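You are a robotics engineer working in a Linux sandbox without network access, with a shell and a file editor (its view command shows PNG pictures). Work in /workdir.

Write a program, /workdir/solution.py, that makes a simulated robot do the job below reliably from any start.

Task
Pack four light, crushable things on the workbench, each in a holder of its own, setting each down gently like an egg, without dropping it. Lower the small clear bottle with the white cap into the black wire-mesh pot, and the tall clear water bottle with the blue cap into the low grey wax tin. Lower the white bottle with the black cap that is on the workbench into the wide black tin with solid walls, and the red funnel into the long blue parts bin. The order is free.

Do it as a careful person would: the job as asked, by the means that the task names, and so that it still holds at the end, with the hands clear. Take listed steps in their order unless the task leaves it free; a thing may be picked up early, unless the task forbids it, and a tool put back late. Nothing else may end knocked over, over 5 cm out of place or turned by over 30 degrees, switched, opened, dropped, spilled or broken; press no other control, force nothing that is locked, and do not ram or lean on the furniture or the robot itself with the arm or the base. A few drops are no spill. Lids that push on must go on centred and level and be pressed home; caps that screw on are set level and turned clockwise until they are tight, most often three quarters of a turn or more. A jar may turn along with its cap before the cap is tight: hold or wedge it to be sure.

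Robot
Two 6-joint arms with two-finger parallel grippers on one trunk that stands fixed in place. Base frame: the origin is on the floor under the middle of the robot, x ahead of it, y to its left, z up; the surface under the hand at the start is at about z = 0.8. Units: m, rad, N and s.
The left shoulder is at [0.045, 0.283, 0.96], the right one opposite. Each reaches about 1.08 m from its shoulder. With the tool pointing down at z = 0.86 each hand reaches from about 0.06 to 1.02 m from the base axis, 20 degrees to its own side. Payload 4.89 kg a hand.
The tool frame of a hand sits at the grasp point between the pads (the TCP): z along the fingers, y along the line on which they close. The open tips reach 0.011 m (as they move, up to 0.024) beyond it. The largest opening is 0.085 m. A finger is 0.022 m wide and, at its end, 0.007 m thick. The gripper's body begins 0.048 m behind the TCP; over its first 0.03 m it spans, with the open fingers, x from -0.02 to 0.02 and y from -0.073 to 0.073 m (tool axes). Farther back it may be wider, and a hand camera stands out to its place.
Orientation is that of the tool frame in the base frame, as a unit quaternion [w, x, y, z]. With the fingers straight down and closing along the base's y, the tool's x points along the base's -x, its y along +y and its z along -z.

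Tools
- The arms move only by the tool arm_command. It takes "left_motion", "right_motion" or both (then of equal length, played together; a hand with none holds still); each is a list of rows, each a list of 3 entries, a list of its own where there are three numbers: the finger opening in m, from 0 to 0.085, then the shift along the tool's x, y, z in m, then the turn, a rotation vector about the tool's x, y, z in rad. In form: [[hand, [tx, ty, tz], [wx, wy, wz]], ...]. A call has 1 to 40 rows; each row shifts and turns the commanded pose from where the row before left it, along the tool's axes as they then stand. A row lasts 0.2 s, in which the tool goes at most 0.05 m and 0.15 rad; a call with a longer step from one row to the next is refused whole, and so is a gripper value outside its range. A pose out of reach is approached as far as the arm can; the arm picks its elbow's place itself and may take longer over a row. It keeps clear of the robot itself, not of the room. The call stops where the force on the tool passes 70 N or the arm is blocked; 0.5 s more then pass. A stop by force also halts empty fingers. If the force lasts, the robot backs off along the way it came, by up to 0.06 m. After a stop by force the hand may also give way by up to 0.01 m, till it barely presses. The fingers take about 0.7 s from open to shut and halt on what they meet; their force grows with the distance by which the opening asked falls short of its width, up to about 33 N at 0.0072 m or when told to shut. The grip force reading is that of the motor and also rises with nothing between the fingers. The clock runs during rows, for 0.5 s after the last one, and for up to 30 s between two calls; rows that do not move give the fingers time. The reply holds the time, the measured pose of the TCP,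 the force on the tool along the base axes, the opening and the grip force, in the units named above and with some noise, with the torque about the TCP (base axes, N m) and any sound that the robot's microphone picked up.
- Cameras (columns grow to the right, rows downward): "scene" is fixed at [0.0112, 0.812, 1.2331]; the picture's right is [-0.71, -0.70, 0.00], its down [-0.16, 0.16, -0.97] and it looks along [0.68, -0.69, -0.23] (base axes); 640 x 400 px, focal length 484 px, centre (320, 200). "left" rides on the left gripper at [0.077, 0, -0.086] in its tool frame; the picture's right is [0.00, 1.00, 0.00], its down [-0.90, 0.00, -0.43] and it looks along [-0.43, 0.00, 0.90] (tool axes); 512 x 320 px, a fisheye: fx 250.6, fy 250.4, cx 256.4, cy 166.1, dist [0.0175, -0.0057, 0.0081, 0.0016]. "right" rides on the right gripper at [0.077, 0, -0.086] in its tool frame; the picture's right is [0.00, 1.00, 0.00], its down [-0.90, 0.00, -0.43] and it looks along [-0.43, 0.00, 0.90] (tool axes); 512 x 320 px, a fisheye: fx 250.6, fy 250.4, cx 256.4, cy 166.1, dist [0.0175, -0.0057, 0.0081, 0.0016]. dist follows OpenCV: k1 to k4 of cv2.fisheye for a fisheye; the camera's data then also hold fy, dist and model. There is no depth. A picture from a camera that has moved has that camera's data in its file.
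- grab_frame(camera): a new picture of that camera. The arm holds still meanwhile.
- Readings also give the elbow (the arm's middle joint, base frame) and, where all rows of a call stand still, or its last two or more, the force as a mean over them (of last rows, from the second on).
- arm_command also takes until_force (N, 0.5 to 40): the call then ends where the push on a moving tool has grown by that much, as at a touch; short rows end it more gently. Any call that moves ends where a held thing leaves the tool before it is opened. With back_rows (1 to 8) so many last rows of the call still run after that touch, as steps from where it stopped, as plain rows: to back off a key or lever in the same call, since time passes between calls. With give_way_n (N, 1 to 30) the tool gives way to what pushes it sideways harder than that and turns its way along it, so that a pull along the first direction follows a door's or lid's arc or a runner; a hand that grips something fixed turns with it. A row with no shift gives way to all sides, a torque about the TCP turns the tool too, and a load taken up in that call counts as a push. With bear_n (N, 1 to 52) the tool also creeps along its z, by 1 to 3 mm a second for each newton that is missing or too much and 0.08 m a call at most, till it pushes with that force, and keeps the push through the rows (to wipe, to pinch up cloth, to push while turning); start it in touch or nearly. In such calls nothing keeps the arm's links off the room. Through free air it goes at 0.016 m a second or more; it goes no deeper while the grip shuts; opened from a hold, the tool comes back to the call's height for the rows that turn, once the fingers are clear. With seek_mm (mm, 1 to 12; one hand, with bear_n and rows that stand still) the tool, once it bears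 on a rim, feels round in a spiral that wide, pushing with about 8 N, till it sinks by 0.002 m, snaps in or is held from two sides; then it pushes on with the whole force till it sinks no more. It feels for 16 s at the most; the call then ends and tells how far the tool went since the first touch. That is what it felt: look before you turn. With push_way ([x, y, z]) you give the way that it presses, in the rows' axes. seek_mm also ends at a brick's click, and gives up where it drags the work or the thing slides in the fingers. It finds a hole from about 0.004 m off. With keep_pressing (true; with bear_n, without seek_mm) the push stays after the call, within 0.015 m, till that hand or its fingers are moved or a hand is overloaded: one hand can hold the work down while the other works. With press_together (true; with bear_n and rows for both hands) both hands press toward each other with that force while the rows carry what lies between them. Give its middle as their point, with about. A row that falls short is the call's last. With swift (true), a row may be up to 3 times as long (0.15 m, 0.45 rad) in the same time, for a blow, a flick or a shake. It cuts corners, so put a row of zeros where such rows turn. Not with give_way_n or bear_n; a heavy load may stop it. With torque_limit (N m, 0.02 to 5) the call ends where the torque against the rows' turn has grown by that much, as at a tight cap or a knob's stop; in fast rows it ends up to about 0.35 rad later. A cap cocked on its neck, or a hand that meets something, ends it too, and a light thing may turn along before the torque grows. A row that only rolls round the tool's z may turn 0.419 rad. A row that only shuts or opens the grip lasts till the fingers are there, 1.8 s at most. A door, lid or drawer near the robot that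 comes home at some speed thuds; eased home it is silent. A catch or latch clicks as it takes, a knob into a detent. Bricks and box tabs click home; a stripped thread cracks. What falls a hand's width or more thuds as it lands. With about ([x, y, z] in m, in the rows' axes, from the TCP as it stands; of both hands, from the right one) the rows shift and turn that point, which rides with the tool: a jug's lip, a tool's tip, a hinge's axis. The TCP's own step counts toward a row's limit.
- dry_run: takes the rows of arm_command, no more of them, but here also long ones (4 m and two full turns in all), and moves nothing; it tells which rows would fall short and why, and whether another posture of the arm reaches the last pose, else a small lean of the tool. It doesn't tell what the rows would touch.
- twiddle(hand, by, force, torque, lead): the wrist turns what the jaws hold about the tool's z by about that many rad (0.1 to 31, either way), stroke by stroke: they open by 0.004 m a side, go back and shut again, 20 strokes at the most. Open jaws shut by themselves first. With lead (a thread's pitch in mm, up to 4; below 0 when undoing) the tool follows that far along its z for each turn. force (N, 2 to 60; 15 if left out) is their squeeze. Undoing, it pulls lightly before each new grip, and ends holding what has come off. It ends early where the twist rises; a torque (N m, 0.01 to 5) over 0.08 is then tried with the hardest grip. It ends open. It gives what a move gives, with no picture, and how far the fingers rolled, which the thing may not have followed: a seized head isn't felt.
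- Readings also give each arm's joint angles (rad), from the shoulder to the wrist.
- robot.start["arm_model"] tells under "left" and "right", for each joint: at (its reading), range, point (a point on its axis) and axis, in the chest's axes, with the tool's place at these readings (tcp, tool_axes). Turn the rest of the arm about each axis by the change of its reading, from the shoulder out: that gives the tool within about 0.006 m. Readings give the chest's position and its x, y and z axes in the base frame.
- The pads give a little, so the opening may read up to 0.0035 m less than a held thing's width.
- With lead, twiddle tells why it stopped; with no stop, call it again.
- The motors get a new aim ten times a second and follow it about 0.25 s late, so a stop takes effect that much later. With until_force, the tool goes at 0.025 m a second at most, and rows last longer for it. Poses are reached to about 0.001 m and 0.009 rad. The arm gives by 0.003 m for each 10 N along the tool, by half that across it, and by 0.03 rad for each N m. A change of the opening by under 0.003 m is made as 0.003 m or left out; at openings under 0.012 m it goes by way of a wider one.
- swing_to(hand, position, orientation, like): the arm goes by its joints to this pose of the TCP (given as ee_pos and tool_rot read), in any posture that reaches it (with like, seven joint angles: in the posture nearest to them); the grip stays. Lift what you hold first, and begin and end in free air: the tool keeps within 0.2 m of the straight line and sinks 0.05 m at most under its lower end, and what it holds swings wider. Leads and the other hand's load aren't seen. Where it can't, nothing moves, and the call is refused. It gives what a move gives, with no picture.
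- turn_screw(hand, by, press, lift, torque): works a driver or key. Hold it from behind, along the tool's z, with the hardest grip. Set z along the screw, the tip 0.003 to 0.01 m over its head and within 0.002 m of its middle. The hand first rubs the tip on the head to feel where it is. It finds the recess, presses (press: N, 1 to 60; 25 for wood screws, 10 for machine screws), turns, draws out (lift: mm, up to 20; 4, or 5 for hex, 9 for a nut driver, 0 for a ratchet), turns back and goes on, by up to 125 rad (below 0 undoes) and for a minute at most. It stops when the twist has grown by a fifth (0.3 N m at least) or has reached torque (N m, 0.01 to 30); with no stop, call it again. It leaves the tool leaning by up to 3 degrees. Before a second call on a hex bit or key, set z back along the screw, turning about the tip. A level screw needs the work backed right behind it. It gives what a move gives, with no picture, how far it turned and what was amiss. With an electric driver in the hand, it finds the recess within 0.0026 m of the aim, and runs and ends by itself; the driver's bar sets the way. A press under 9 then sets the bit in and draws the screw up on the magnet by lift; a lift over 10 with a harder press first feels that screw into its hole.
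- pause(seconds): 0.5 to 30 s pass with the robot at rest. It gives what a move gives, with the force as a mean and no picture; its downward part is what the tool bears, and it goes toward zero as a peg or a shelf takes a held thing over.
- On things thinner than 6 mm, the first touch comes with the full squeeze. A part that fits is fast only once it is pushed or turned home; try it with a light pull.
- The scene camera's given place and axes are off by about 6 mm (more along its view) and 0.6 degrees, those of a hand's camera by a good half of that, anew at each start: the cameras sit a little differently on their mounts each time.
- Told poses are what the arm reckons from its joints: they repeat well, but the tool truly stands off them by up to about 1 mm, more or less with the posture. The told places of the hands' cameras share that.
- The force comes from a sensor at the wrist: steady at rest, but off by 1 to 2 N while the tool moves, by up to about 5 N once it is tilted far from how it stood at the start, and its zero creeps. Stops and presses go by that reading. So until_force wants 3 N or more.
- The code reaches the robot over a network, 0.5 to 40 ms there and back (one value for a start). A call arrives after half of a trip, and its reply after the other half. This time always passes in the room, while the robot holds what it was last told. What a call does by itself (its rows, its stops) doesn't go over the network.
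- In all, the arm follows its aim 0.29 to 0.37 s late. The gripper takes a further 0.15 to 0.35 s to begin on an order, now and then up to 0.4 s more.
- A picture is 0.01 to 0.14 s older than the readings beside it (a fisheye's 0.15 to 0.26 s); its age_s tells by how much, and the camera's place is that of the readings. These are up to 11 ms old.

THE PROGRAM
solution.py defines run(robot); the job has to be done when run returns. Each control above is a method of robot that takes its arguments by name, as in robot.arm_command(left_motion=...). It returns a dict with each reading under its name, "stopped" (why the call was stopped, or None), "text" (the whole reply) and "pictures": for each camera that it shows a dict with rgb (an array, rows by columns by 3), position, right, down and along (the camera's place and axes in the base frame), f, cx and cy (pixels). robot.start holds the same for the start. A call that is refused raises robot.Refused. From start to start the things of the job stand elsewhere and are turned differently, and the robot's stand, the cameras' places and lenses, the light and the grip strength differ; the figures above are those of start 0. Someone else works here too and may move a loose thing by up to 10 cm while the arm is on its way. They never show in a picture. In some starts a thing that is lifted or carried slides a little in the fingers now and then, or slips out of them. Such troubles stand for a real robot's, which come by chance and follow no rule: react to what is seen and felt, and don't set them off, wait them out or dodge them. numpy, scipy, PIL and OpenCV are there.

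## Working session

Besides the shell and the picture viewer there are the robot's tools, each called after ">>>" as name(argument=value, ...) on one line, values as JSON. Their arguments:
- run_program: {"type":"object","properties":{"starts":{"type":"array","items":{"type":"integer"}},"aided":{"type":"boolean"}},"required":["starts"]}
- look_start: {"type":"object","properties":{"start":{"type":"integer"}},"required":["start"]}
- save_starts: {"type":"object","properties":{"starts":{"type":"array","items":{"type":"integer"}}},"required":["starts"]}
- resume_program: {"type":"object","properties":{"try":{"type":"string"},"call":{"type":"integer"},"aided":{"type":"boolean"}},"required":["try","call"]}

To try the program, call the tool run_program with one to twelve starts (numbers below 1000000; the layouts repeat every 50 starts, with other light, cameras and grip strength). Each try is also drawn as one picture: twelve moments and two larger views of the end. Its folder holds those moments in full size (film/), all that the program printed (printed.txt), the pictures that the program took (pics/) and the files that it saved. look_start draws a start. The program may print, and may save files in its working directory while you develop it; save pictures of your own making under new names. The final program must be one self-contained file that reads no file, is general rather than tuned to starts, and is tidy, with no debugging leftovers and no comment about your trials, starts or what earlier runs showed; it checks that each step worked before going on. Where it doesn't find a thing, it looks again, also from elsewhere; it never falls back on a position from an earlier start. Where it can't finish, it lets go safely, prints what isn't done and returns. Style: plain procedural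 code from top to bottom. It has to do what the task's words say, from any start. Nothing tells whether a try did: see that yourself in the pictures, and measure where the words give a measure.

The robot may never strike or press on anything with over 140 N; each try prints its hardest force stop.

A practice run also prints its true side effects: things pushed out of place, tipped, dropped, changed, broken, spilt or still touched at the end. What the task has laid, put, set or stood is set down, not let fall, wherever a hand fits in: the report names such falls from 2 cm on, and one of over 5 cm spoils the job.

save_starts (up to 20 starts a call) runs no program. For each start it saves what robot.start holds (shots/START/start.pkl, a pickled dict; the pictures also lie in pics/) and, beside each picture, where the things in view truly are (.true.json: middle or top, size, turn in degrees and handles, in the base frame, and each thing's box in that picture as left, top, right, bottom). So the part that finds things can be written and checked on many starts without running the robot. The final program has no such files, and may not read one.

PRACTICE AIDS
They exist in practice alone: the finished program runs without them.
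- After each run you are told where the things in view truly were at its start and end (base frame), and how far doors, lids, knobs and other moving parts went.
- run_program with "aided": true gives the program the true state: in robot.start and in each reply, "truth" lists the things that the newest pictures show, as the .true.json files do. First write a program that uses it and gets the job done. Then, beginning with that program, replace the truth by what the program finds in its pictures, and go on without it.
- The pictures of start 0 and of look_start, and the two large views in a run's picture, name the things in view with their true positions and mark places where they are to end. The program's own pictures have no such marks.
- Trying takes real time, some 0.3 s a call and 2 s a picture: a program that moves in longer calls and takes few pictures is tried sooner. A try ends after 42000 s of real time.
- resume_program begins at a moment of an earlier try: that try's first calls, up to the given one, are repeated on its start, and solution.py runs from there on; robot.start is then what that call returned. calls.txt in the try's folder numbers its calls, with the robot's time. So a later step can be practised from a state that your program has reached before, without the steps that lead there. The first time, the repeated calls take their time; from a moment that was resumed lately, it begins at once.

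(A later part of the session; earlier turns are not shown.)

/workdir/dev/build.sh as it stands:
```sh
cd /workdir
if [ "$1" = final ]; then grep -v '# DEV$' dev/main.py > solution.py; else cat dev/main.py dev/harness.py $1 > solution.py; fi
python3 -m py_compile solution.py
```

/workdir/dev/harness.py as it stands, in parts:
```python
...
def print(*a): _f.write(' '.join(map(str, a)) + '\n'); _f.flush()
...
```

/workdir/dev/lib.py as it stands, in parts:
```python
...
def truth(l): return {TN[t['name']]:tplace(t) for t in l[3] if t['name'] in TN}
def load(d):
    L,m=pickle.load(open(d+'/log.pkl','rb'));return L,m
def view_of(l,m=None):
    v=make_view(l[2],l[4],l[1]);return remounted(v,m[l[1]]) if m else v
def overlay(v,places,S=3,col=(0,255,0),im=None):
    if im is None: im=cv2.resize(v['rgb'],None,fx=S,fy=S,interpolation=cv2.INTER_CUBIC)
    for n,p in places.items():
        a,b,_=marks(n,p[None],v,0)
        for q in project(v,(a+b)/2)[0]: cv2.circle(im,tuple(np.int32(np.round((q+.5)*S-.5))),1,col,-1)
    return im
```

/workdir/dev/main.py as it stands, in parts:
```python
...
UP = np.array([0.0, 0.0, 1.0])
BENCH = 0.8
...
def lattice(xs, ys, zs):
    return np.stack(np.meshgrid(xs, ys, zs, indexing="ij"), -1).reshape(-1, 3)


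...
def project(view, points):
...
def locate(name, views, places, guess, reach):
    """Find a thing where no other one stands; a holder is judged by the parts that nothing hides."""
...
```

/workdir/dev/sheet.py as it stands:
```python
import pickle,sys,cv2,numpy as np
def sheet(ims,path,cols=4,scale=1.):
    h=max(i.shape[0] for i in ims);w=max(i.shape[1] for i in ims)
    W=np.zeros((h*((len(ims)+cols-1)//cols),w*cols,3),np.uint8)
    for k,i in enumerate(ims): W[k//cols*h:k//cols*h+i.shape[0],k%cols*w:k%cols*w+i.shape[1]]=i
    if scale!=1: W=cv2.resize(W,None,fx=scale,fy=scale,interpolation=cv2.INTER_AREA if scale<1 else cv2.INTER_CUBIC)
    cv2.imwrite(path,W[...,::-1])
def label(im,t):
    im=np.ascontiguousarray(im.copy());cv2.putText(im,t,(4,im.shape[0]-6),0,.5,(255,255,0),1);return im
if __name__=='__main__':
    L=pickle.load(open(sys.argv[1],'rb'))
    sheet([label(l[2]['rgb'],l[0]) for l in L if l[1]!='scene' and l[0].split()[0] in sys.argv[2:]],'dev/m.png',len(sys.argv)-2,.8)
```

>>> run_program(starts=[20,21,22,23,24,25,26,27,28,29,30,31])

```text
start 20: the program ran to its end; ended at 275 s after 115 calls; force stops 0; side effects: none; picture: runs/015_start20/film.png
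truly, at the start (base frame, m): empty dye bottle middle [0.727, 0.299, 0.871], turned -97.0 degrees; old dye tin middle [0.905, 0.295, 0.856], turned -71.0 degrees; small bottle middle [0.644, 0.115, 0.874], turned -74.0 degrees; pen pot middle [0.928, -0.032, 0.849], turned -141.0 degrees; water bottle middle [0.74, 0.054, 0.905], turned -58.0 degrees; wax tin middle [0.892, -0.169, 0.825], turned 98.0 degrees; funnel middle [0.73, -0.174, 0.847], turned 2.0 degrees; buckle bin middle [0.91, -0.35, 0.862], turned 0.0 degrees; bottle cap middle [0.644, 0.115, 0.945], turned -74.0 degrees; bottle cap middle [0.74, 0.054, 1.006], turned -58.0 degrees; dye bottle cap middle [0.727, 0.299, 0.938], turned -97.0 degrees
truly, at the end (base frame, m): empty dye bottle middle [0.907, 0.294, 0.875], turned -94.0 degrees; old dye tin middle [0.905, 0.295, 0.856], turned -71.0 degrees; small bottle middle [0.928, -0.029, 0.878], turned -93.0 degrees; pen pot middle [0.928, -0.032, 0.849], turned -141.0 degrees; water bottle middle [0.895, -0.169, 0.909], turned -76.0 degrees; wax tin middle [0.892, -0.169, 0.825], turned 99.0 degrees; funnel middle [0.917, -0.354, 0.851], turned -13.0 degrees; buckle bin middle [0.91, -0.35, 0.863], turned 0.0 degrees
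truly, parts that move: dye roller turns from 0 (shut) to 360 (open) degrees: -0 at the start, -0 to -0 on the way, -0 at the end; roller box flap turns from 0 (shut) to 115 (open) degrees: -0 at the start, -0 to -0 on the way, -0 at the end; desk fan vanes turns from 0 (shut) to 180 (open) degrees: 0 at the start, 0 to 0 on the way, 0 at the end; desk fan speed dial turns from 0 (shut) to 120 (open) degrees: 0 at the start, 0 to 0 on the way, 0 at the end; peg jaw turns from 0 (shut) to 27 (open) degrees: -0 at the start, -0 to -0 on the way, -0 at the end; peg jaw turns from 0 (shut) to 27 (open) degrees: -0 at the start, -0 to -0 on the way, -0 at the end; peg jaw turns from 0 (shut) to 27 (open) degrees: -0 at the start, -0 to -0 on the way, -0 at the end
Done: the funnel stands in the blue bin.
Done: the white bottle stands in the black tin.
Done: the small bottle stands in the mesh pot.
Done: the water bottle stands in the wax tin.

start 21: the program ran to its end; ended at 268 s after 116 calls; force stops 0; side effects: none; picture: runs/015_start21/film.png
truly, at the start (base frame, m): empty dye bottle middle [0.788, 0.422, 0.871], turned -129.0 degrees; old dye tin middle [0.862, 0.278, 0.856], turned -85.0 degrees; small bottle middle [0.733, 0.082, 0.874], turned 15.0 degrees; pen pot middle [0.846, 0.134, 0.849], turned 134.0 degrees; water bottle middle [0.621, -0.172, 0.905], turned -19.0 degrees; wax tin middle [0.857, -0.067, 0.825], turned -86.0 degrees; funnel middle [0.62, 0.003, 0.847], turned 80.0 degrees; buckle bin middle [0.86, -0.25, 0.862], turned 0.0 degrees; bottle cap middle [0.621, -0.172, 1.006], turned -19.0 degrees; bottle cap middle [0.733, 0.082, 0.945], turned 15.0 degrees; dye bottle cap middle [0.788, 0.422, 0.938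], turned -129.0 degrees
truly, at the end (base frame, m): empty dye bottle middle [0.863, 0.278, 0.875], turned -139.0 degrees; old dye tin middle [0.862, 0.278, 0.856], turned -85.0 degrees; small bottle middle [0.848, 0.133, 0.878], turned 22.0 degrees; pen pot middle [0.846, 0.134, 0.849], turned 134.0 degrees; water bottle middle [0.859, -0.066, 0.909], turned -19.0 degrees; wax tin middle [0.857, -0.067, 0.825], turned -86.0 degrees; funnel middle [0.863, -0.245, 0.851], turned 56.0 degrees; buckle bin middle [0.86, -0.25, 0.863], turned 0.0 degrees
truly, parts that move: roller box flap turns from 0 (shut) to 115 (open) degrees: -0 at the start, -0 to -0 on the way, -0 at the end; dye roller turns from 0 (shut) to 360 (open) degrees: -0 at the start, -0 to -0 on the way, -0 at the end; desk fan vanes turns from 0 (shut) to 180 (open) degrees: 0 at the start, 0 to 0 on the way, 0 at the end; peg jaw turns from 0 (shut) to 27 (open) degrees: -0 at the start, -0 to -0 on the way, -0 at the end; peg jaw turns from 0 (shut) to 27 (open) degrees: -0 at the start, -0 to -0 on the way, -0 at the end; peg jaw turns from 0 (shut) to 27 (open) degrees: -0 at the start, -0 to -0 on the way, -0 at the end
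Done: the funnel stands in the blue bin.
Done: the white bottle stands in the black tin.
Done: the small bottle stands in the mesh pot.
Done: the water bottle stands in the wax tin.

start 22: the program ran to its end; ended at 271 s after 122 calls; force stops 0; side effects: none; picture: runs/015_start22/film.png
truly, at the start (base frame, m): empty dye bottle middle [0.659, 0.486, 0.871], turned -11.0 degrees; old dye tin middle [0.842, 0.318, 0.856], turned 5.0 degrees; small bottle middle [0.652, 0.14, 0.874], turned 178.0 degrees; pen pot middle [0.859, 0.087, 0.849], turned -168.0 degrees; water bottle middle [0.65, -0.099, 0.905], turned -130.0 degrees; wax tin middle [0.879, -0.025, 0.825], turned -10.0 degrees; funnel middle [0.653, -0.213, 0.847], turned -83.0 degrees; buckle bin middle [0.849, -0.353, 0.862], turned 179.0 degrees; bottle cap middle [0.65, -0.099, 1.006], turned -130.0 degrees; bottle cap middle [0.652, 0.14, 0.945], turned 178.0 degrees; dye bottle cap middle [0.659, 0.486, 0.938], turned -11.0 degrees
truly, at the end (base frame, m): empty dye bottle middle [0.843, 0.319, 0.875], turned -24.0 degrees; old dye tin middle [0.842, 0.318, 0.856], turned 5.0 degrees; small bottle middle [0.859, 0.086, 0.878], turned -179.0 degrees; pen pot middle [0.859, 0.087, 0.849], turned -168.0 degrees; water bottle middle [0.88, -0.025, 0.909], turned -133.0 degrees; wax tin middle [0.879, -0.025, 0.825], turned -9.0 degrees; funnel middle [0.85, -0.391, 0.851], turned -93.0 degrees; buckle bin middle [0.849, -0.353, 0.863], turned 179.0 degrees; dye bottle cap middle [0.843, 0.319, 0.942], turned -24.0 degrees
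truly, parts that move: roller box flap turns from 0 (shut) to 115 (open) degrees: -0 at the start, -0 to -0 on the way, -0 at the end; desk fan vanes turns from 0 (shut) to 180 (open) degrees: 0 at the start, 0 to 0 on the way, 0 at the end; dye roller turns from 0 (shut) to 360 (open) degrees: -0 at the start, -0 to -0 on the way, -0 at the end; desk fan speed dial turns from 0 (shut) to 120 (open) degrees: 0 at the start, 0 to 0 on the way, 0 at the end; peg jaw turns from 0 (shut) to 27 (open) degrees: -0 at the start, -0 to -0 on the way, -0 at the end; peg jaw turns from 0 (shut) to 27 (open) degrees: -0 at the start, -0 to -0 on the way, -0 at the end; peg jaw turns from 0 (shut) to 27 (open) degrees: -0 at the start, -0 to -0 on the way, -0 at the end
Done: the funnel stands in the blue bin.
Done: the white bottle stands in the black tin.
Done: the small bottle stands in the mesh pot.
Done: the water bottle stands in the wax tin.

start 23: the program ran to its end; ended at 260 s after 115 calls; force stops 0; side effects: none; picture: runs/015_start23/film.png
truly, at the start (base frame, m): empty dye bottle middle [0.763, 0.401, 0.871], turned 158.0 degrees; old dye tin middle [0.886, 0.276, 0.856], turned 85.0 degrees; small bottle middle [0.675, 0.056, 0.874], turned 101.0 degrees; pen pot middle [0.85, 0.115, 0.849], turned 145.0 degrees; water bottle middle [0.821, -0.179, 0.905], turned 13.0 degrees; wax tin middle [0.884, -0.079, 0.825], turned -169.0 degrees; funnel middle [0.639, -0.393, 0.847], turned 90.0 degrees; buckle bin middle [0.86, -0.35, 0.862], turned 0.0 degrees; bottle cap middle [0.675, 0.056, 0.945], turned 101.0 degrees; dye bottle cap middle [0.763, 0.401, 0.938], turned 158.0 degrees; bottle cap middle [0.821, -0.179, 1.006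], turned 13.0 degrees
truly, at the end (base frame, m): empty dye bottle middle [0.885, 0.276, 0.875], turned 150.0 degrees; old dye tin middle [0.886, 0.276, 0.856], turned 85.0 degrees; small bottle middle [0.848, 0.115, 0.878], turned 111.0 degrees; pen pot middle [0.85, 0.115, 0.849], turned 146.0 degrees; water bottle middle [0.885, -0.077, 0.909], turned 18.0 degrees; wax tin middle [0.884, -0.079, 0.825], turned -169.0 degrees; funnel middle [0.86, -0.345, 0.851], turned 93.0 degrees; buckle bin middle [0.86, -0.35, 0.863], turned 0.0 degrees
truly, parts that move: peg jaw turns from 0 (shut) to 27 (open) degrees: -0 at the start, -0 to -0 on the way, -0 at the end; roller box flap turns from 0 (shut) to 115 (open) degrees: -0 at the start, -0 to -0 on the way, -0 at the end; dye roller turns from 0 (shut) to 360 (open) degrees: -0 at the start, -0 to -0 on the way, -0 at the end; desk fan vanes turns from 0 (shut) to 180 (open) degrees: 0 at the start, 0 to 0 on the way, 0 at the end; peg jaw turns from 0 (shut) to 27 (open) degrees: -0 at the start, -0 to -0 on the way, -0 at the end; peg jaw turns from 0 (shut) to 27 (open) degrees: -0 at the start, -0 to -0 on the way, -0 at the end; peg jaw turns from 0 (shut) to 27 (open) degrees: -0 at the start, -0 to -0 on the way, -0 at the end; buckle prong turns from 0 (shut) to 170 (open) degrees: -0 at the start, -0 to -0 on the way, -0 at the end
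Done: the funnel stands in the blue bin.
Done: the white bottle stands in the black tin.
Done: the small bottle stands in the mesh pot.
Done: the water bottle stands in the wax tin.

start 24: the program ran to its end; ended at 264 s after 115 calls; force stops 0; side effects: none; picture: runs/015_start24/film.png
truly, at the start (base frame, m): empty dye bottle middle [0.757, 0.383, 0.871], turned -79.0 degrees; old dye tin middle [0.841, 0.197, 0.856], turned 170.0 degrees; small bottle middle [0.622, 0.15, 0.874], turned 70.0 degrees; pen pot middle [0.876, -0.004, 0.849], turned 75.0 degrees; water bottle middle [0.675, -0.132, 0.905], turned -173.0 degrees; wax tin middle [0.874, -0.157, 0.825], turned -101.0 degrees; funnel middle [0.674, -0.49, 0.847], turned -104.0 degrees; buckle bin middle [0.86, -0.35, 0.862], turned 0.0 degrees; bottle cap middle [0.675, -0.132, 1.006], turned -173.0 degrees; bottle cap middle [0.622, 0.15, 0.945], turned 70.0 degrees
truly, at the end (base frame, m): empty dye bottle middle [0.84, 0.197, 0.875], turned -91.0 degrees; old dye tin middle [0.841, 0.197, 0.856], turned 170.0 degrees; small bottle middle [0.88, -0.005, 0.878], turned 69.0 degrees; pen pot middle [0.876, -0.004, 0.849], turned 75.0 degrees; water bottle middle [0.874, -0.158, 0.909], turned 180.0 degrees; wax tin middle [0.874, -0.157, 0.825], turned -101.0 degrees; funnel middle [0.859, -0.36, 0.851], turned -93.0 degrees; buckle bin middle [0.86, -0.35, 0.863], turned 0.0 degrees
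truly, parts that move: peg jaw turns from 0 (shut) to 27 (open) degrees: -0 at the start, -0 to -0 on the way, -0 at the end; roller box flap turns from 0 (shut) to 115 (open) degrees: -0 at the start, -0 to -0 on the way, -0 at the end; dye roller turns from 0 (shut) to 360 (open) degrees: -0 at the start, -0 to -0 on the way, -0 at the end; desk fan vanes turns from 0 (shut) to 180 (open) degrees: 0 at the start, 0 to 0 on the way, 0 at the end; peg jaw turns from 0 (shut) to 27 (open) degrees: -0 at the start, -0 to -0 on the way, -0 at the end; peg jaw turns from 0 (shut) to 27 (open) degrees: -0 at the start, -0 to -0 on the way, -0 at the end
Done: the funnel stands in the blue bin.
Done: the white bottle stands in the black tin.
Done: the small bottle stands in the mesh pot.
Done: the water bottle stands in the wax tin.

start 25: the program ran to its end; ended at 290 s after 118 calls; force stops 0; side effects: none; picture: runs/015_start25/film.png
truly, at the start (base frame, m): empty dye bottle middle [0.691, 0.334, 0.871], turned 167.0 degrees; old dye tin middle [0.918, 0.295, 0.856], turned -84.0 degrees; small bottle middle [0.678, -0.045, 0.874], turned 42.0 degrees; pen pot middle [0.896, 0.14, 0.849], turned 24.0 degrees; water bottle middle [0.761, 0.097, 0.905], turned -150.0 degrees; wax tin middle [0.903, -0.058, 0.825], turned -89.0 degrees; funnel middle [0.756, -0.182, 0.847], turned -50.0 degrees; buckle bin middle [0.91, -0.3, 0.862], turned 0.0 degrees; bottle cap middle [0.678, -0.045, 0.945], turned 42.0 degrees; dye bottle cap middle [0.691, 0.334, 0.938], turned 167.0 degrees; bottle cap middle [0.761, 0.097, 1.006], turned -150.0 degrees
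truly, at the end (base frame, m): empty dye bottle middle [0.916, 0.296, 0.875], turned 166.0 degrees; old dye tin middle [0.918, 0.295, 0.856], turned -84.0 degrees; small bottle middle [0.897, 0.139, 0.878], turned 61.0 degrees; pen pot middle [0.896, 0.14, 0.849], turned 24.0 degrees; water bottle middle [0.903, -0.056, 0.909], turned -164.0 degrees; wax tin middle [0.903, -0.058, 0.825], turned -89.0 degrees; funnel middle [0.914, -0.31, 0.851], turned -62.0 degrees; buckle bin middle [0.91, -0.3, 0.863], turned 0.0 degrees
truly, parts that move: roller box flap turns from 0 (shut) to 115 (open) degrees: -0 at the start, -0 to -0 on the way, -0 at the end; dye roller turns from 0 (shut) to 360 (open) degrees: -0 at the start, -0 to -0 on the way, -0 at the end; desk fan vanes turns from 0 (shut) to 180 (open) degrees: 0 at the start, 0 to 0 on the way, 0 at the end; peg jaw turns from 0 (shut) to 27 (open) degrees: -0 at the start, -0 to -0 on the way, -0 at the end
Done: the funnel stands in the blue bin.
Done: the white bottle stands in the black tin.
Done: the small bottle stands in the mesh pot.
Done: the water bottle stands in the wax tin.

start 26: the program ran to its end; ended at 259 s after 115 calls; force stops 0; side effects: none; picture: runs/015_start26/film.png
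truly, at the start (base frame, m): empty dye bottle middle [0.647, 0.285, 0.871], turned -141.0 degrees; old dye tin middle [0.853, 0.359, 0.856], turned -141.0 degrees; small bottle middle [0.793, 0.141, 0.874], turned 167.0 degrees; pen pot middle [0.882, 0.025, 0.849], turned -170.0 degrees; water bottle middle [0.668, -0.249, 0.905], turned 21.0 degrees; wax tin middle [0.882, -0.163, 0.825], turned -176.0 degrees; funnel middle [0.65, -0.476, 0.847], turned 49.0 degrees; buckle bin middle [0.86, -0.35, 0.862], turned 0.0 degrees; bottle cap middle [0.668, -0.249, 1.006], turned 21.0 degrees; dye bottle cap middle [0.647, 0.285, 0.938], turned -141.0 degrees; bottle cap middle [0.793, 0.141, 0.945], turned 167.0 degrees
truly, at the end (base frame, m): empty dye bottle middle [0.855, 0.36, 0.875], turned -133.0 degrees; old dye tin middle [0.853, 0.359, 0.856], turned -141.0 degrees; small bottle middle [0.883, 0.023, 0.878], turned 162.0 degrees; pen pot middle [0.882, 0.025, 0.849], turned -170.0 degrees; water bottle middle [0.886, -0.162, 0.909], turned 22.0 degrees; wax tin middle [0.882, -0.163, 0.825], turned -176.0 degrees; funnel middle [0.866, -0.346, 0.851], turned 60.0 degrees; buckle bin middle [0.86, -0.35, 0.863], turned 0.0 degrees; dye bottle cap middle [0.855, 0.36, 0.942], turned -133.0 degrees
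truly, parts that move: peg jaw turns from 0 (shut) to 27 (open) degrees: -0 at the start, -0 to -0 on the way, -0 at the end; roller box flap turns from 0 (shut) to 115 (open) degrees: -0 at the start, -0 to -0 on the way, -0 at the end; dye roller turns from 0 (shut) to 360 (open) degrees: -0 at the start, -0 to -0 on the way, -0 at the end; desk fan vanes turns from 0 (shut) to 180 (open) degrees: 0 at the start, 0 to 0 on the way, 0 at the end; peg jaw turns from 0 (shut) to 27 (open) degrees: -0 at the start, -0 to -0 on the way, -0 at the end; peg jaw turns from 0 (shut) to 27 (open) degrees: -0 at the start, -0 to -0 on the way, -0 at the end; peg jaw turns from 0 (shut) to 27 (open) degrees: -0 at the start, -0 to -0 on the way, -0 at the end; spray bottle trigger turns from 0 (shut) to 20 (open) degrees: -0 at the start, -0 to -0 on the way, -0 at the end
Done: the funnel stands in the blue bin.
Done: the white bottle stands in the black tin.
Done: the small bottle stands in the mesh pot.
Done: the water bottle stands in the wax tin.

start 27: the program ran to its end; ended at 285 s after 119 calls; force stops 0; side effects: none; picture: runs/015_start27/film.png
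truly, at the start (base frame, m): empty dye bottle middle [0.676, 0.301, 0.871], turned -37.0 degrees; old dye tin middle [0.852, 0.343, 0.856], turned -90.0 degrees; small bottle middle [0.699, 0.041, 0.874], turned -59.0 degrees; pen pot middle [0.862, 0.092, 0.849], turned 4.0 degrees; water bottle middle [0.61, 0.064, 0.905], turned -75.0 degrees; wax tin middle [0.843, -0.06, 0.825], turned 157.0 degrees; funnel middle [0.706, -0.255, 0.847], turned -123.0 degrees; buckle bin middle [0.86, -0.25, 0.862], turned 0.0 degrees; bottle cap middle [0.61, 0.064, 1.006], turned -75.0 degrees; dye bottle cap middle [0.676, 0.301, 0.938], turned -37.0 degrees; bottle cap middle [0.699, 0.041, 0.945], turned -59.0 degrees
truly, at the end (base frame, m): empty dye bottle middle [0.852, 0.344, 0.875], turned -32.0 degrees; old dye tin middle [0.852, 0.343, 0.856], turned -90.0 degrees; small bottle middle [0.862, 0.094, 0.878], turned -51.0 degrees; pen pot middle [0.862, 0.092, 0.849], turned 4.0 degrees; water bottle middle [0.844, -0.062, 0.909], turned -91.0 degrees; wax tin middle [0.843, -0.06, 0.825], turned 157.0 degrees; funnel middle [0.855, -0.258, 0.851], turned -126.0 degrees; buckle bin middle [0.86, -0.25, 0.863], turned 0.0 degrees; dye bottle cap middle [0.852, 0.344, 0.942], turned -32.0 degrees
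truly, parts that move: roller box flap turns from 0 (shut) to 115 (open) degrees: -0 at the start, -0 to -0 on the way, -0 at the end; dye roller turns from 0 (shut) to 360 (open) degrees: -0 at the start, -0 to -0 on the way, -0 at the end; desk fan vanes turns from 0 (shut) to 180 (open) degrees: 0 at the start, 0 to 0 on the way, 0 at the end; peg jaw turns from 0 (shut) to 27 (open) degrees: -0 at the start, -0 to -0 on the way, -0 at the end; buckle prong turns from 0 (shut) to 170 (open) degrees: -0 at the start, -0 to -0 on the way, -0 at the end
Done: the funnel stands in the blue bin.
Done: the white bottle stands in the black tin.
Done: the small bottle stands in the mesh pot.
Done: the water bottle stands in the wax tin.

start 28: the program ran to its end; ended at 268 s after 115 calls; force stops 0; side effects: none; picture: runs/015_start28/film.png
truly, at the start (base frame, m): empty dye bottle middle [0.675, 0.357, 0.871], turned -107.0 degrees; old dye tin middle [0.911, 0.287, 0.856], turned 60.0 degrees; small bottle middle [0.81, -0.173, 0.874], turned -150.0 degrees; pen pot middle [0.932, 0.144, 0.849], turned 104.0 degrees; water bottle middle [0.698, -0.058, 0.905], turned 137.0 degrees; wax tin middle [0.918, -0.005, 0.825], turned 176.0 degrees; funnel middle [0.683, -0.182, 0.847], turned -22.0 degrees; buckle bin middle [0.91, -0.35, 0.862], turned 0.0 degrees; dye bottle cap middle [0.675, 0.357, 0.938], turned -107.0 degrees; bottle cap middle [0.698, -0.058, 1.006], turned 137.0 degrees
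truly, at the end (base frame, m): empty dye bottle middle [0.911, 0.286, 0.875], turned -110.0 degrees; old dye tin middle [0.911, 0.287, 0.856], turned 60.0 degrees; small bottle middle [0.931, 0.144, 0.878], turned -129.0 degrees; pen pot middle [0.932, 0.144, 0.849], turned 104.0 degrees; water bottle middle [0.92, -0.005, 0.909], turned 133.0 degrees; wax tin middle [0.918, -0.005, 0.825], turned 176.0 degrees; funnel middle [0.918, -0.357, 0.851], turned -38.0 degrees; buckle bin middle [0.91, -0.35, 0.863], turned 0.0 degrees
truly, parts that move: dye roller turns from 0 (shut) to 360 (open) degrees: -0 at the start, -0 to -0 on the way, -0 at the end; roller box flap turns from 0 (shut) to 115 (open) degrees: -0 at the start, -0 to -0 on the way, -0 at the end; desk fan vanes turns from 0 (shut) to 180 (open) degrees: 0 at the start, 0 to 0 on the way, 0 at the end; peg jaw turns from 0 (shut) to 27 (open) degrees: -0 at the start, -0 to -0 on the way, -0 at the end; peg jaw turns from 0 (shut) to 27 (open) degrees: -0 at the start, -0 to -0 on the way, -0 at the end; peg jaw turns from 0 (shut) to 27 (open) degrees: -0 at the start, -0 to -0 on the way, -0 at the end; buckle prong turns from 0 (shut) to 170 (open) degrees: -0 at the start, -0 to -0 on the way, -0 at the end
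Done: the funnel stands in the blue bin.
Done: the white bottle stands in the black tin.
Done: the small bottle stands in the mesh pot.
Done: the water bottle stands in the wax tin.

start 29: the program ran to its end; ended at 266 s after 116 calls; force stops 0; side effects: none; picture: runs/015_start29/film.png
truly, at the start (base frame, m): empty dye bottle middle [0.776, 0.382, 0.871], turned 99.0 degrees; old dye tin middle [0.848, 0.274, 0.856], turned 93.0 degrees; small bottle middle [0.721, 0.177, 0.874], turned -157.0 degrees; pen pot middle [0.857, 0.097, 0.849], turned -62.0 degrees; water bottle middle [0.631, -0.085, 0.905], turned -72.0 degrees; wax tin middle [0.873, -0.031, 0.825], turned -140.0 degrees; funnel middle [0.702, -0.277, 0.847], turned -112.0 degrees; buckle bin middle [0.86, -0.3, 0.862], turned 0.0 degrees; bottle cap middle [0.631, -0.085, 1.006], turned -72.0 degrees; bottle cap middle [0.721, 0.177, 0.945], turned -157.0 degrees
truly, at the end (base frame, m): empty dye bottle middle [0.849, 0.276, 0.875], turned 91.0 degrees; old dye tin middle [0.848, 0.274, 0.856], turned 93.0 degrees; small bottle middle [0.858, 0.098, 0.878], turned -159.0 degrees; pen pot middle [0.857, 0.097, 0.849], turned -62.0 degrees; water bottle middle [0.873, -0.032, 0.909], turned -77.0 degrees; wax tin middle [0.873, -0.031, 0.825], turned -140.0 degrees; funnel middle [0.857, -0.31, 0.851], turned -117.0 degrees; buckle bin middle [0.86, -0.3, 0.863], turned 0.0 degrees
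truly, parts that move: roller box flap turns from 0 (shut) to 115 (open) degrees: -0 at the start, -0 to -0 on the way, -0 at the end; desk fan vanes turns from 0 (shut) to 180 (open) degrees: 0 at the start, 0 to 0 on the way, 0 at the end; dye roller turns from 0 (shut) to 360 (open) degrees: -0 at the start, -0 to -0 on the way, -0 at the end; peg jaw turns from 0 (shut) to 27 (open) degrees: -0 at the start, -0 to -0 on the way, -0 at the end; peg jaw turns from 0 (shut) to 27 (open) degrees: -0 at the start, -0 to -0 on the way, -0 at the end; peg jaw turns from 0 (shut) to 27 (open) degrees: -0 at the start, -0 to -0 on the way, -0 at the end
Done: the funnel stands in the blue bin.
Done: the white bottle stands in the black tin.
Done: the small bottle stands in the mesh pot.
Done: the water bottle stands in the wax tin.

start 30: the program ran to its end; ended at 288 s after 121 calls; force stops 0; side effects: none; picture: runs/015_start30/film.png
truly, at the start (base frame, m): empty dye bottle middle [0.619, 0.274, 0.871], turned -78.0 degrees; old dye tin middle [0.862, 0.274, 0.856], turned -144.0 degrees; small bottle middle [0.75, 0.056, 0.874], turned 80.0 degrees; pen pot middle [0.851, 0.03, 0.849], turned 141.0 degrees; water bottle middle [0.649, 0.077, 0.905], turned -173.0 degrees; wax tin middle [0.88, -0.12, 0.825], turned 0.0 degrees; funnel middle [0.677, -0.168, 0.847], turned 40.0 degrees; buckle bin middle [0.86, -0.35, 0.862], turned 0.0 degrees; dye bottle cap middle [0.619, 0.274, 0.938], turned -78.0 degrees; bottle cap middle [0.649, 0.077, 1.006], turned -173.0 degrees; bottle cap middle [0.75, 0.056, 0.945], turned 80.0 degrees
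truly, at the end (base frame, m): empty dye bottle middle [0.862, 0.272, 0.875], turned -74.0 degrees; old dye tin middle [0.862, 0.274, 0.856], turned -144.0 degrees; small bottle middle [0.852, 0.03, 0.878], turned 81.0 degrees; pen pot middle [0.851, 0.03, 0.849], turned 142.0 degrees; water bottle middle [0.879, -0.121, 0.909], turned 167.0 degrees; wax tin middle [0.88, -0.12, 0.825], turned 0.0 degrees; funnel middle [0.867, -0.351, 0.851], turned 12.0 degrees; buckle bin middle [0.86, -0.35, 0.863], turned 0.0 degrees
truly, parts that move: peg jaw turns from 0 (shut) to 27 (open) degrees: -0 at the start, -0 to -0 on the way, -0 at the end; roller box flap turns from 0 (shut) to 115 (open) degrees: -0 at the start, -0 to -0 on the way, -0 at the end; dye roller turns from 0 (shut) to 360 (open) degrees: -0 at the start, -0 to -0 on the way, -0 at the end; desk fan vanes turns from 0 (shut) to 180 (open) degrees: 0 at the start, 0 to 0 on the way, 0 at the end; spray bottle trigger turns from 0 (shut) to 20 (open) degrees: -0 at the start, -0 to -0 on the way, -0 at the end; peg jaw turns from 0 (shut) to 27 (open) degrees: -0 at the start, -0 to -0 on the way, -0 at the end; peg jaw turns from 0 (shut) to 27 (open) degrees: -0 at the start, -0 to -0 on the way, -0 at the end
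Done: the funnel stands in the blue bin.
Done: the white bottle stands in the black tin.
Done: the small bottle stands in the mesh pot.
Done: the water bottle stands in the wax tin.

start 31: the program ran to its end; ended at 263 s after 115 calls; force stops 0; side effects: none; picture: runs/015_start31/film.png
truly, at the start (base frame, m): empty dye bottle middle [0.734, 0.226, 0.871], turned 34.0 degrees; old dye tin middle [0.892, 0.462, 0.856], turned 44.0 degrees; small bottle middle [0.834, 0.229, 0.874], turned 83.0 degrees; pen pot middle [0.929, 0.167, 0.849], turned 4.0 degrees; water bottle middle [0.772, 0.011, 0.905], turned -65.0 degrees; wax tin middle [0.895, -0.045, 0.825], turned -13.0 degrees; funnel middle [0.738, -0.466, 0.847], turned 131.0 degrees; buckle bin middle [0.91, -0.3, 0.862], turned 0.0 degrees; dye bottle cap middle [0.734, 0.226, 0.938], turned 34.0 degrees; bottle cap middle [0.834, 0.229, 0.945], turned 83.0 degrees; bottle cap middle [0.772, 0.011, 1.006], turned -65.0 degrees
truly, at the end (base frame, m): empty dye bottle middle [0.892, 0.462, 0.875], turned 54.0 degrees; old dye tin middle [0.892, 0.462, 0.856], turned 44.0 degrees; small bottle middle [0.928, 0.168, 0.878], turned 81.0 degrees; pen pot middle [0.929, 0.167, 0.849], turned 4.0 degrees; water bottle middle [0.897, -0.046, 0.909], turned -72.0 degrees; wax tin middle [0.895, -0.045, 0.825], turned -13.0 degrees; funnel middle [0.904, -0.299, 0.851], turned 144.0 degrees; buckle bin middle [0.91, -0.3, 0.863], turned 0.0 degrees
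truly, parts that move: roller box flap turns from 0 (shut) to 115 (open) degrees: -0 at the start, -0 to -0 on the way, -0 at the end; desk fan vanes turns from 0 (shut) to 180 (open) degrees: 0 at the start, 0 to 0 on the way, 0 at the end; desk fan speed dial turns from 0 (shut) to 120 (open) degrees: 0 at the start, 0 to 0 on the way, 0 at the end; dye roller turns from 0 (shut) to 360 (open) degrees: -0 at the start, -0 to -0 on the way, -0 at the end; peg jaw turns from 0 (shut) to 27 (open) degrees: -0 at the start, -0 to -0 on the way, -0 at the end; peg jaw turns from 0 (shut) to 27 (open) degrees: -0 at the start, -0 to -0 on the way, -0 at the end; peg jaw turns from 0 (shut) to 27 (open) degrees: -0 at the start, -0 to -0 on the way, -0 at the end
Done: the funnel stands in the blue bin.
Done: the white bottle stands in the black tin.
Done: the small bottle stands in the mesh pot.
Done: the water bottle stands in the wax tin.
```

View /workdir/runs/015_start22/film.png

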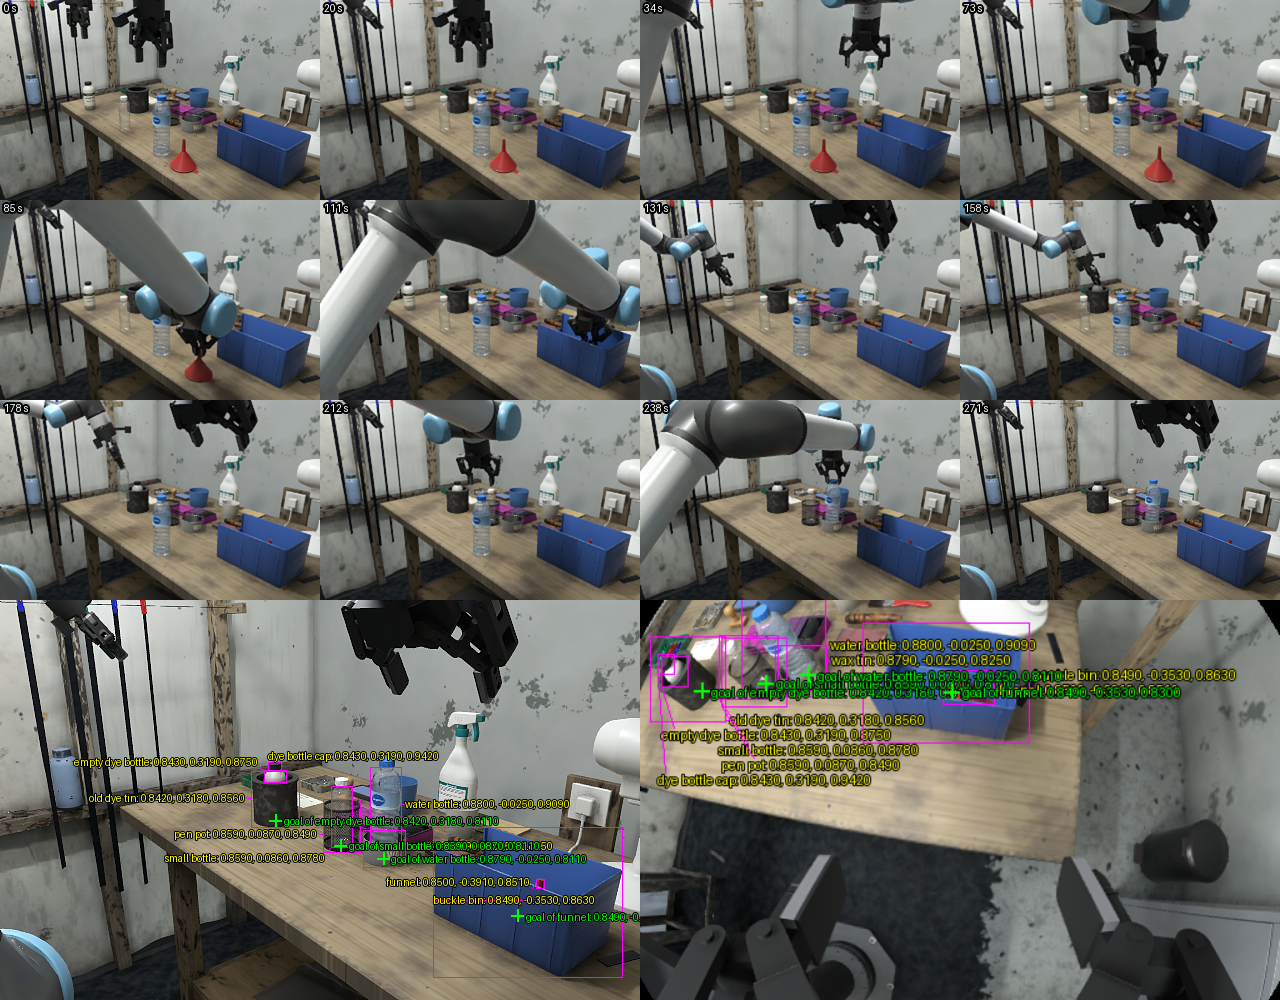

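```bash
cd /workdir && cp solution.py dev/final_v2.py; ls runs/015_start22 runs/015_start22/pics | head -100; cat dev/lib.py; cat dev/replay.py; cat dev/margins.py
```

```text
runs/015_start22:
calls.txt
film
film.png
pics
printed.txt
solution.py

runs/015_start22/pics:
000_left.json
000_left.png
000_right.json
000_right.png
000_scene.json
000_scene.png
002_left.json
002_left.png
005_left.json
005_left.png
007_left.json
007_left.png
010_left.json
010_left.png
012_left.json
012_left.png
015_left.json
015_left.png
017_right.json
017_right.png
020_right.json
020_right.png
022_right.json
022_right.png
025_right.json
025_right.png
027_right.json
027_right.png
030_right.json
030_right.png
033_right.json
033_right.png
035_right.json
035_right.png
039_right.json
039_right.png
042_right.json
042_right.png
044_right.json
044_right.png
051_right.json
051_right.png
053_right.json
053_right.png
055_right.json
055_right.png
063_right.json
063_right.png
067_left.json
067_left.png
069_left.json
069_left.png
072_left.json
072_left.png
078_left.json
078_left.png
080_left.json
080_left.png
088_left.json
088_left.png
090_left.json
090_left.png
093_left.json
093_left.png
095_left.json
095_left.png
101_left.json
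101_left.png
103_left.json
103_left.png
111_left.json
111_left.png
114_right.json
114_right.png
117_right.json
117_right.png
119_right.json
119_right.png
125_right.json
125_right.png
127_right.json
127_right.png
134_right.json
134_right.png
138_left.json
138_left.png
140_left.json
140_left.png
142_left.json
142_left.png
144_right.json
import sys,pickle,glob;sys.path.insert(0,'/workdir/dev')
import numpy as np,cv2
from main import *
import main
from sheet import sheet,label
np.set_printoptions(suppress=True,precision=4,linewidth=200)
TN={'small bottle':'small bottle','water bottle':'water bottle','empty dye bottle':'white bottle','funnel':'funnel','pen pot':'mesh pot','wax tin':'wax tin','old dye tin':'black tin','buckle bin':'blue bin'}
def tplace(t):
    n=TN[t['name']];c=np.array(t['centre']);y=np.radians(t['yaw']);d=np.r_[np.cos(y),np.sin(y),0]
    if n=='funnel':c=c-.0075*d
    return np.r_[c[:2],t['foot_top_z'][0],d if n=='blue bin' else UP]
def truth(l): return {TN[t['name']]:tplace(t) for t in l[3] if t['name'] in TN}
def load(d):
    L,m=pickle.load(open(d+'/log.pkl','rb'));return L,m
def view_of(l,m=None):
    v=make_view(l[2],l[4],l[1]);return remounted(v,m[l[1]]) if m else v
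def overlay(v,places,S=3,col=(0,255,0),im=None):
    if im is None: im=cv2.resize(v['rgb'],None,fx=S,fy=S,interpolation=cv2.INTER_CUBIC)
    for n,p in places.items():
        a,b,_=marks(n,p[None],v,0)
        for q in project(v,(a+b)/2)[0]: cv2.circle(im,tuple(np.int32(np.round((q+.5)*S-.5))),1,col,-1)
    return im
"""false-alarm margins of notice on logged runs, using the places that the traces name"""
import sys,re;sys.path.insert(0,'/workdir/dev')
from lib import *
from multiprocessing import Pool
cv2.setNumThreads(1)
def one(d):
    L,m=load(d);P={};out=[];pend=None
    def flush():
        if pend is None:return
        l=L[pend];w,n=l[0];Q=dict(P);v=view_of(l,m);names=None
        if 'carry' in w:
            Q.pop(n,None);h=hand_pose({'reading':l[4]},l[1]);foot=np.r_[h[:3]+PAD_DEPTH*tool_axes(h)[2]-GRIP[n][0]*UP,UP];v=without(v,surface(n,foot))
            if apart(foot,Q[HOLDER[n]])<.03:names=[HOLDER[n]]
        for k in names or in_sight(v,Q):
            p,s=locate(k,[v],Q,Q[k],.11);o=locate(k,[v],Q,Q[k],0)[1]
            out.append((round(float(s-o),2) if apart(p,Q[k])>.02 else -1,round(float(s),2),k,d[14:],pend))
    for ln in open(d+'/trace.txt'):
        w=ln.split()
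        if ln.startswith('  #'):
            flush();pend=int(w[2]) if w[1]=='pic' and re.search('approach|carry',ln) else None
        mm=re.match(r'(search|follow|after) ([a-z ]+) \[(.*?)\] ([\d.]+)',ln)
        if mm and float(mm[4])>.25 and float(mm[3].split()[0])<1.04:P[mm[2]]=np.array(mm[3].split(),float)
    return out
R=sorted(sum(Pool(2).map(one,sorted(sum((glob.glob('/workdir/runs/%s_*'%a) for a in sys.argv[1:]),[]))),[]))[::-1]
print(len(R),*R[:10],sep='\n')
"""true and best false score of each whole-bench search"""
import sys,re;sys.path.insert(0,'/workdir/dev')
from lib import *
from multiprocessing import Pool
cv2.setNumThreads(1)
def one(d):
    L,m=load(d);out=[];pics=[];P={}
    for ln in open(d+'/trace.txt'):
        if 'Trouble' in ln:break
        w=ln.split()
        if ln.startswith('  #') and w[1]=='pic':pics.append(int(w[2]));P={};V=None
        mm=re.match(r'search ([a-z ]+) \[(.*?)\] ([\d.]+)',ln)
        if mm:
            n=mm[1];p=np.array(mm[2].split(),float);V=V or [view_of(L[i],m) for i in pics[-12:]]
            C=V if n in HOLDER else [without(v,*(surface(a,P[a]) for a in HOLDER if a in P)) for v in V]
            tk=np.vstack([others(P,*(a for a in HOLDER if HOLDER[a]==n)),p[:3]+lattice(np.arange(-.02,.021,.005),np.arange(-.02,.021,.005),0)])
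            q,f=find(n,C,np.r_[.76,0,BENCH,(1,0,0) if n=='blue bin' else UP],(.26,.66),tk);P[n]=p
            out.append((n,round(float(find(n,C,p,0)[1]),2),round(float(f),2),q[:2].round(2),d[14:],pics[-1]))
    return out
R=sum(Pool(2).map(one,sorted(sum((glob.glob('/workdir/runs/%s_*'%a) for a in sys.argv[1:]),[]))),[])
for n in THINGS:
    r=sorted([x for x in R if x[0]==n],key=lambda x:x[1]-x[2]);print(n,len(r),'min',min(x[1] for x in r),*['%s/%s %s %s:%s |'%x[1:] for x in r[:2]])
```

```bash
cd /workdir && sh dev/build.sh
```

```text
(no output)
```

>>> run_program(starts=[72], aided=true)

```text
start 72: the program ran to its end; ended at 271 s after 117 calls; force stops 0; side effects: none; picture: runs/016_start72/film.png
truly, at the start (base frame, m): empty dye bottle middle [0.659, 0.486, 0.871], turned -11.0 degrees; old dye tin middle [0.842, 0.318, 0.856], turned 5.0 degrees; small bottle middle [0.652, 0.14, 0.874], turned 178.0 degrees; pen pot middle [0.859, 0.087, 0.849], turned -168.0 degrees; water bottle middle [0.65, -0.099, 0.905], turned -130.0 degrees; wax tin middle [0.879, -0.025, 0.825], turned -10.0 degrees; funnel middle [0.653, -0.213, 0.847], turned -83.0 degrees; buckle bin middle [0.849, -0.353, 0.862], turned 179.0 degrees; bottle cap middle [0.65, -0.099, 1.006], turned -130.0 degrees; bottle cap middle [0.652, 0.14, 0.945], turned 178.0 degrees; dye bottle cap middle [0.659, 0.486, 0.938], turned -11.0 degrees
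truly, at the end (base frame, m): empty dye bottle middle [0.843, 0.318, 0.875], turned -25.0 degrees; old dye tin middle [0.842, 0.318, 0.856], turned 5.0 degrees; small bottle middle [0.863, 0.086, 0.878], turned -180.0 degrees; pen pot middle [0.859, 0.087, 0.849], turned -168.0 degrees; water bottle middle [0.881, -0.024, 0.909], turned -133.0 degrees; wax tin middle [0.879, -0.025, 0.825], turned -9.0 degrees; funnel middle [0.847, -0.391, 0.851], turned -98.0 degrees; buckle bin middle [0.849, -0.353, 0.863], turned 179.0 degrees; dye bottle cap middle [0.843, 0.318, 0.942], turned -25.0 degrees
truly, parts that move: roller box flap turns from 0 (shut) to 115 (open) degrees: -0 at the start, -0 to -0 on the way, -0 at the end; desk fan vanes turns from 0 (shut) to 180 (open) degrees: 0 at the start, 0 to 0 on the way, 0 at the end; dye roller turns from 0 (shut) to 360 (open) degrees: -0 at the start, -0 to -0 on the way, -0 at the end; desk fan speed dial turns from 0 (shut) to 120 (open) degrees: 0 at the start, 0 to 0 on the way, 0 at the end; peg jaw turns from 0 (shut) to 27 (open) degrees: -0 at the start, -0 to -0 on the way, -0 at the end; peg jaw turns from 0 (shut) to 27 (open) degrees: -0 at the start, -0 to -0 on the way, -0 at the end; peg jaw turns from 0 (shut) to 27 (open) degrees: -0 at the start, -0 to -0 on the way, -0 at the end
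```

```bash
cd /workdir && grep 'blue bin \[' runs/016_start72/trace.txt | cut -c1-150; cat > dev/bin1.py <<'E'
import sys,time;sys.path.insert(0,'/workdir/dev')
from lib import *
for d in ['runs/016_start72','runs/013_start600011']:
    L,m=load('/workdir/'+d);V=[view_of(l,m) for l in L[:12]]
    T={}
    for l in L[:12]:T.update(truth(l))
    P={n:T[n] for n in ('funnel','water bottle','white bottle')}
    print(d,T['blue bin'])
    for a in np.arange(8)*np.pi/4:
        t=time.process_time();p,s=locate('blue bin',V,P,np.r_[.76,0,BENCH,np.cos(a),np.sin(a),0],(.26,.66));print(round(np.degrees(a)),p,round(s,2),round(time.process_time()-t,1))
E
python3 dev/bin1.py
```

```text
search blue bin [ 0.851 -0.358  0.8    0.999 -0.01   0.   ] 0.62
follow blue bin [ 0.8473 -0.3791  0.8     0.998  -0.0204  0.    ] 0.68 shift 0.021
follow blue bin [ 0.8471 -0.3832  0.8     0.997  -0.026   0.    ] 0.68 shift 0.0041
confirm blue bin [ 0.849 -0.377  0.8    0.996 -0.017  0.   ] 0.66
runs/016_start72 [ 0.849  -0.353   0.8    -0.9998  0.0175  0.    ]
0 [ 0.8508 -0.3583  0.8     0.999  -0.0104  0.    ] 0.62 3.3
45 [ 0.865  -0.3648  0.8     0.977   0.2129  0.    ] 0.29 3.3
90 [ 0.895  -0.3204  0.8     0.0115  0.9981  0.    ] 0.4 3.4
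135 [ 0.8535 -0.3673  0.8    -0.9734  0.2276  0.    ] 0.22 3.4
180 [ 0.8507 -0.3522  0.8    -0.9991  0.0126  0.    ] 0.66 3.3
225 [ 0.868  -0.3602  0.8    -0.9739 -0.2255  0.    ] 0.22 3.4
270 [ 0.8054 -0.3183  0.8    -0.0016 -0.9981  0.    ] 0.31 3.5
315 [ 0.8514 -0.3664  0.8     0.9748 -0.222   0.    ] 0.25 3.4
runs/013_start600011 [ 0.91 -0.35  0.8   1.    0.    0.  ]
0 [ 0.9129 -0.3559  0.8     0.9992 -0.0024  0.    ] 0.7 3.4
45 [ 0.9236 -0.3569  0.8     0.9775  0.2108  0.    ] 0.24 3.4
90 [ 0.9568 -0.3183  0.8     0.0064  0.9979  0.    ] 0.46 3.4
135 [ 0.9134 -0.3552  0.8    -0.9754  0.2195  0.    ] 0.22 3.4
180 [ 0.9126 -0.3543  0.8    -0.9992  0.0025  0.    ] 0.59 3.3
225 [ 0.8735 -0.3159  0.8    -0.2286 -0.9731  0.    ] 0.18 3.2
270 [ 0.867  -0.3146  0.8    -0.0093 -0.9976  0.    ] 0.29 3.4
315 [ 0.9209 -0.3604  0.8     0.9731 -0.2288  0.    ] 0.26 3.3
```

```bash
cd /workdir && cat dev/sheet.py; cat > dev/bin2.py <<'E'
import sys,time;sys.path.insert(0,'/workdir/dev')
from lib import *
ims=[]
for d in ['runs/016_start72','runs/013_start600011']:
    L,m=load('/workdir/'+d)
    T={}
    for l in L[:12]:T.update(truth(l))
    ids=[7,8]+[i for i,l in enumerate(L) if 'carry' in l[0][0] and l[0][1]=='funnel'][:1]
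    for i in ids:
        v=view_of(L[i],m);p=T['blue bin'];im=overlay(v,{'blue bin':p},2)
        fr=np.array([p[3:],np.cross(UP,p[3:]),UP])
        for z,c in ((.002,(255,255,0)),(.06,(255,0,0)),(.125,(255,0,255))):
            for q in project(v,p[:3]+lattice(np.linspace(-.075,.075,9),-.1175,z)@fr): cv2.circle(im,tuple(np.int32(np.round((q+.5)*2-.5))),1,c,-1)
        c=np.int32(project(v,p[:3]+.06*UP)*2);x0=int(np.clip(c[0]-280,0,1024-560));y0=int(np.clip(c[1]-240,0,640-480))
        ims.append(im[y0:y0+480,x0:x0+560])
cv2.imwrite('/workdir/dev/m.png',np.vstack([np.hstack(ims[:3]),np.hstack(ims[3:])])[...,::-1])
E
python3 dev/bin2.py
```

```text
import pickle,sys,cv2,numpy as np
def sheet(ims,path,cols=4,scale=1.):
    h=max(i.shape[0] for i in ims);w=max(i.shape[1] for i in ims)
    W=np.zeros((h*((len(ims)+cols-1)//cols),w*cols,3),np.uint8)
    for k,i in enumerate(ims): W[k//cols*h:k//cols*h+i.shape[0],k%cols*w:k%cols*w+i.shape[1]]=i
    if scale!=1: W=cv2.resize(W,None,fx=scale,fy=scale,interpolation=cv2.INTER_AREA if scale<1 else cv2.INTER_CUBIC)
    cv2.imwrite(path,W[...,::-1])
def label(im,t):
    im=np.ascontiguousarray(im.copy());cv2.putText(im,t,(4,im.shape[0]-6),0,.5,(255,255,0),1);return im
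if __name__=='__main__':
    L=pickle.load(open(sys.argv[1],'rb'))
    sheet([label(l[2]['rgb'],l[0]) for l in L if l[1]!='scene' and l[0].split()[0] in sys.argv[2:]],'dev/m.png',len(sys.argv)-2,.8)
```

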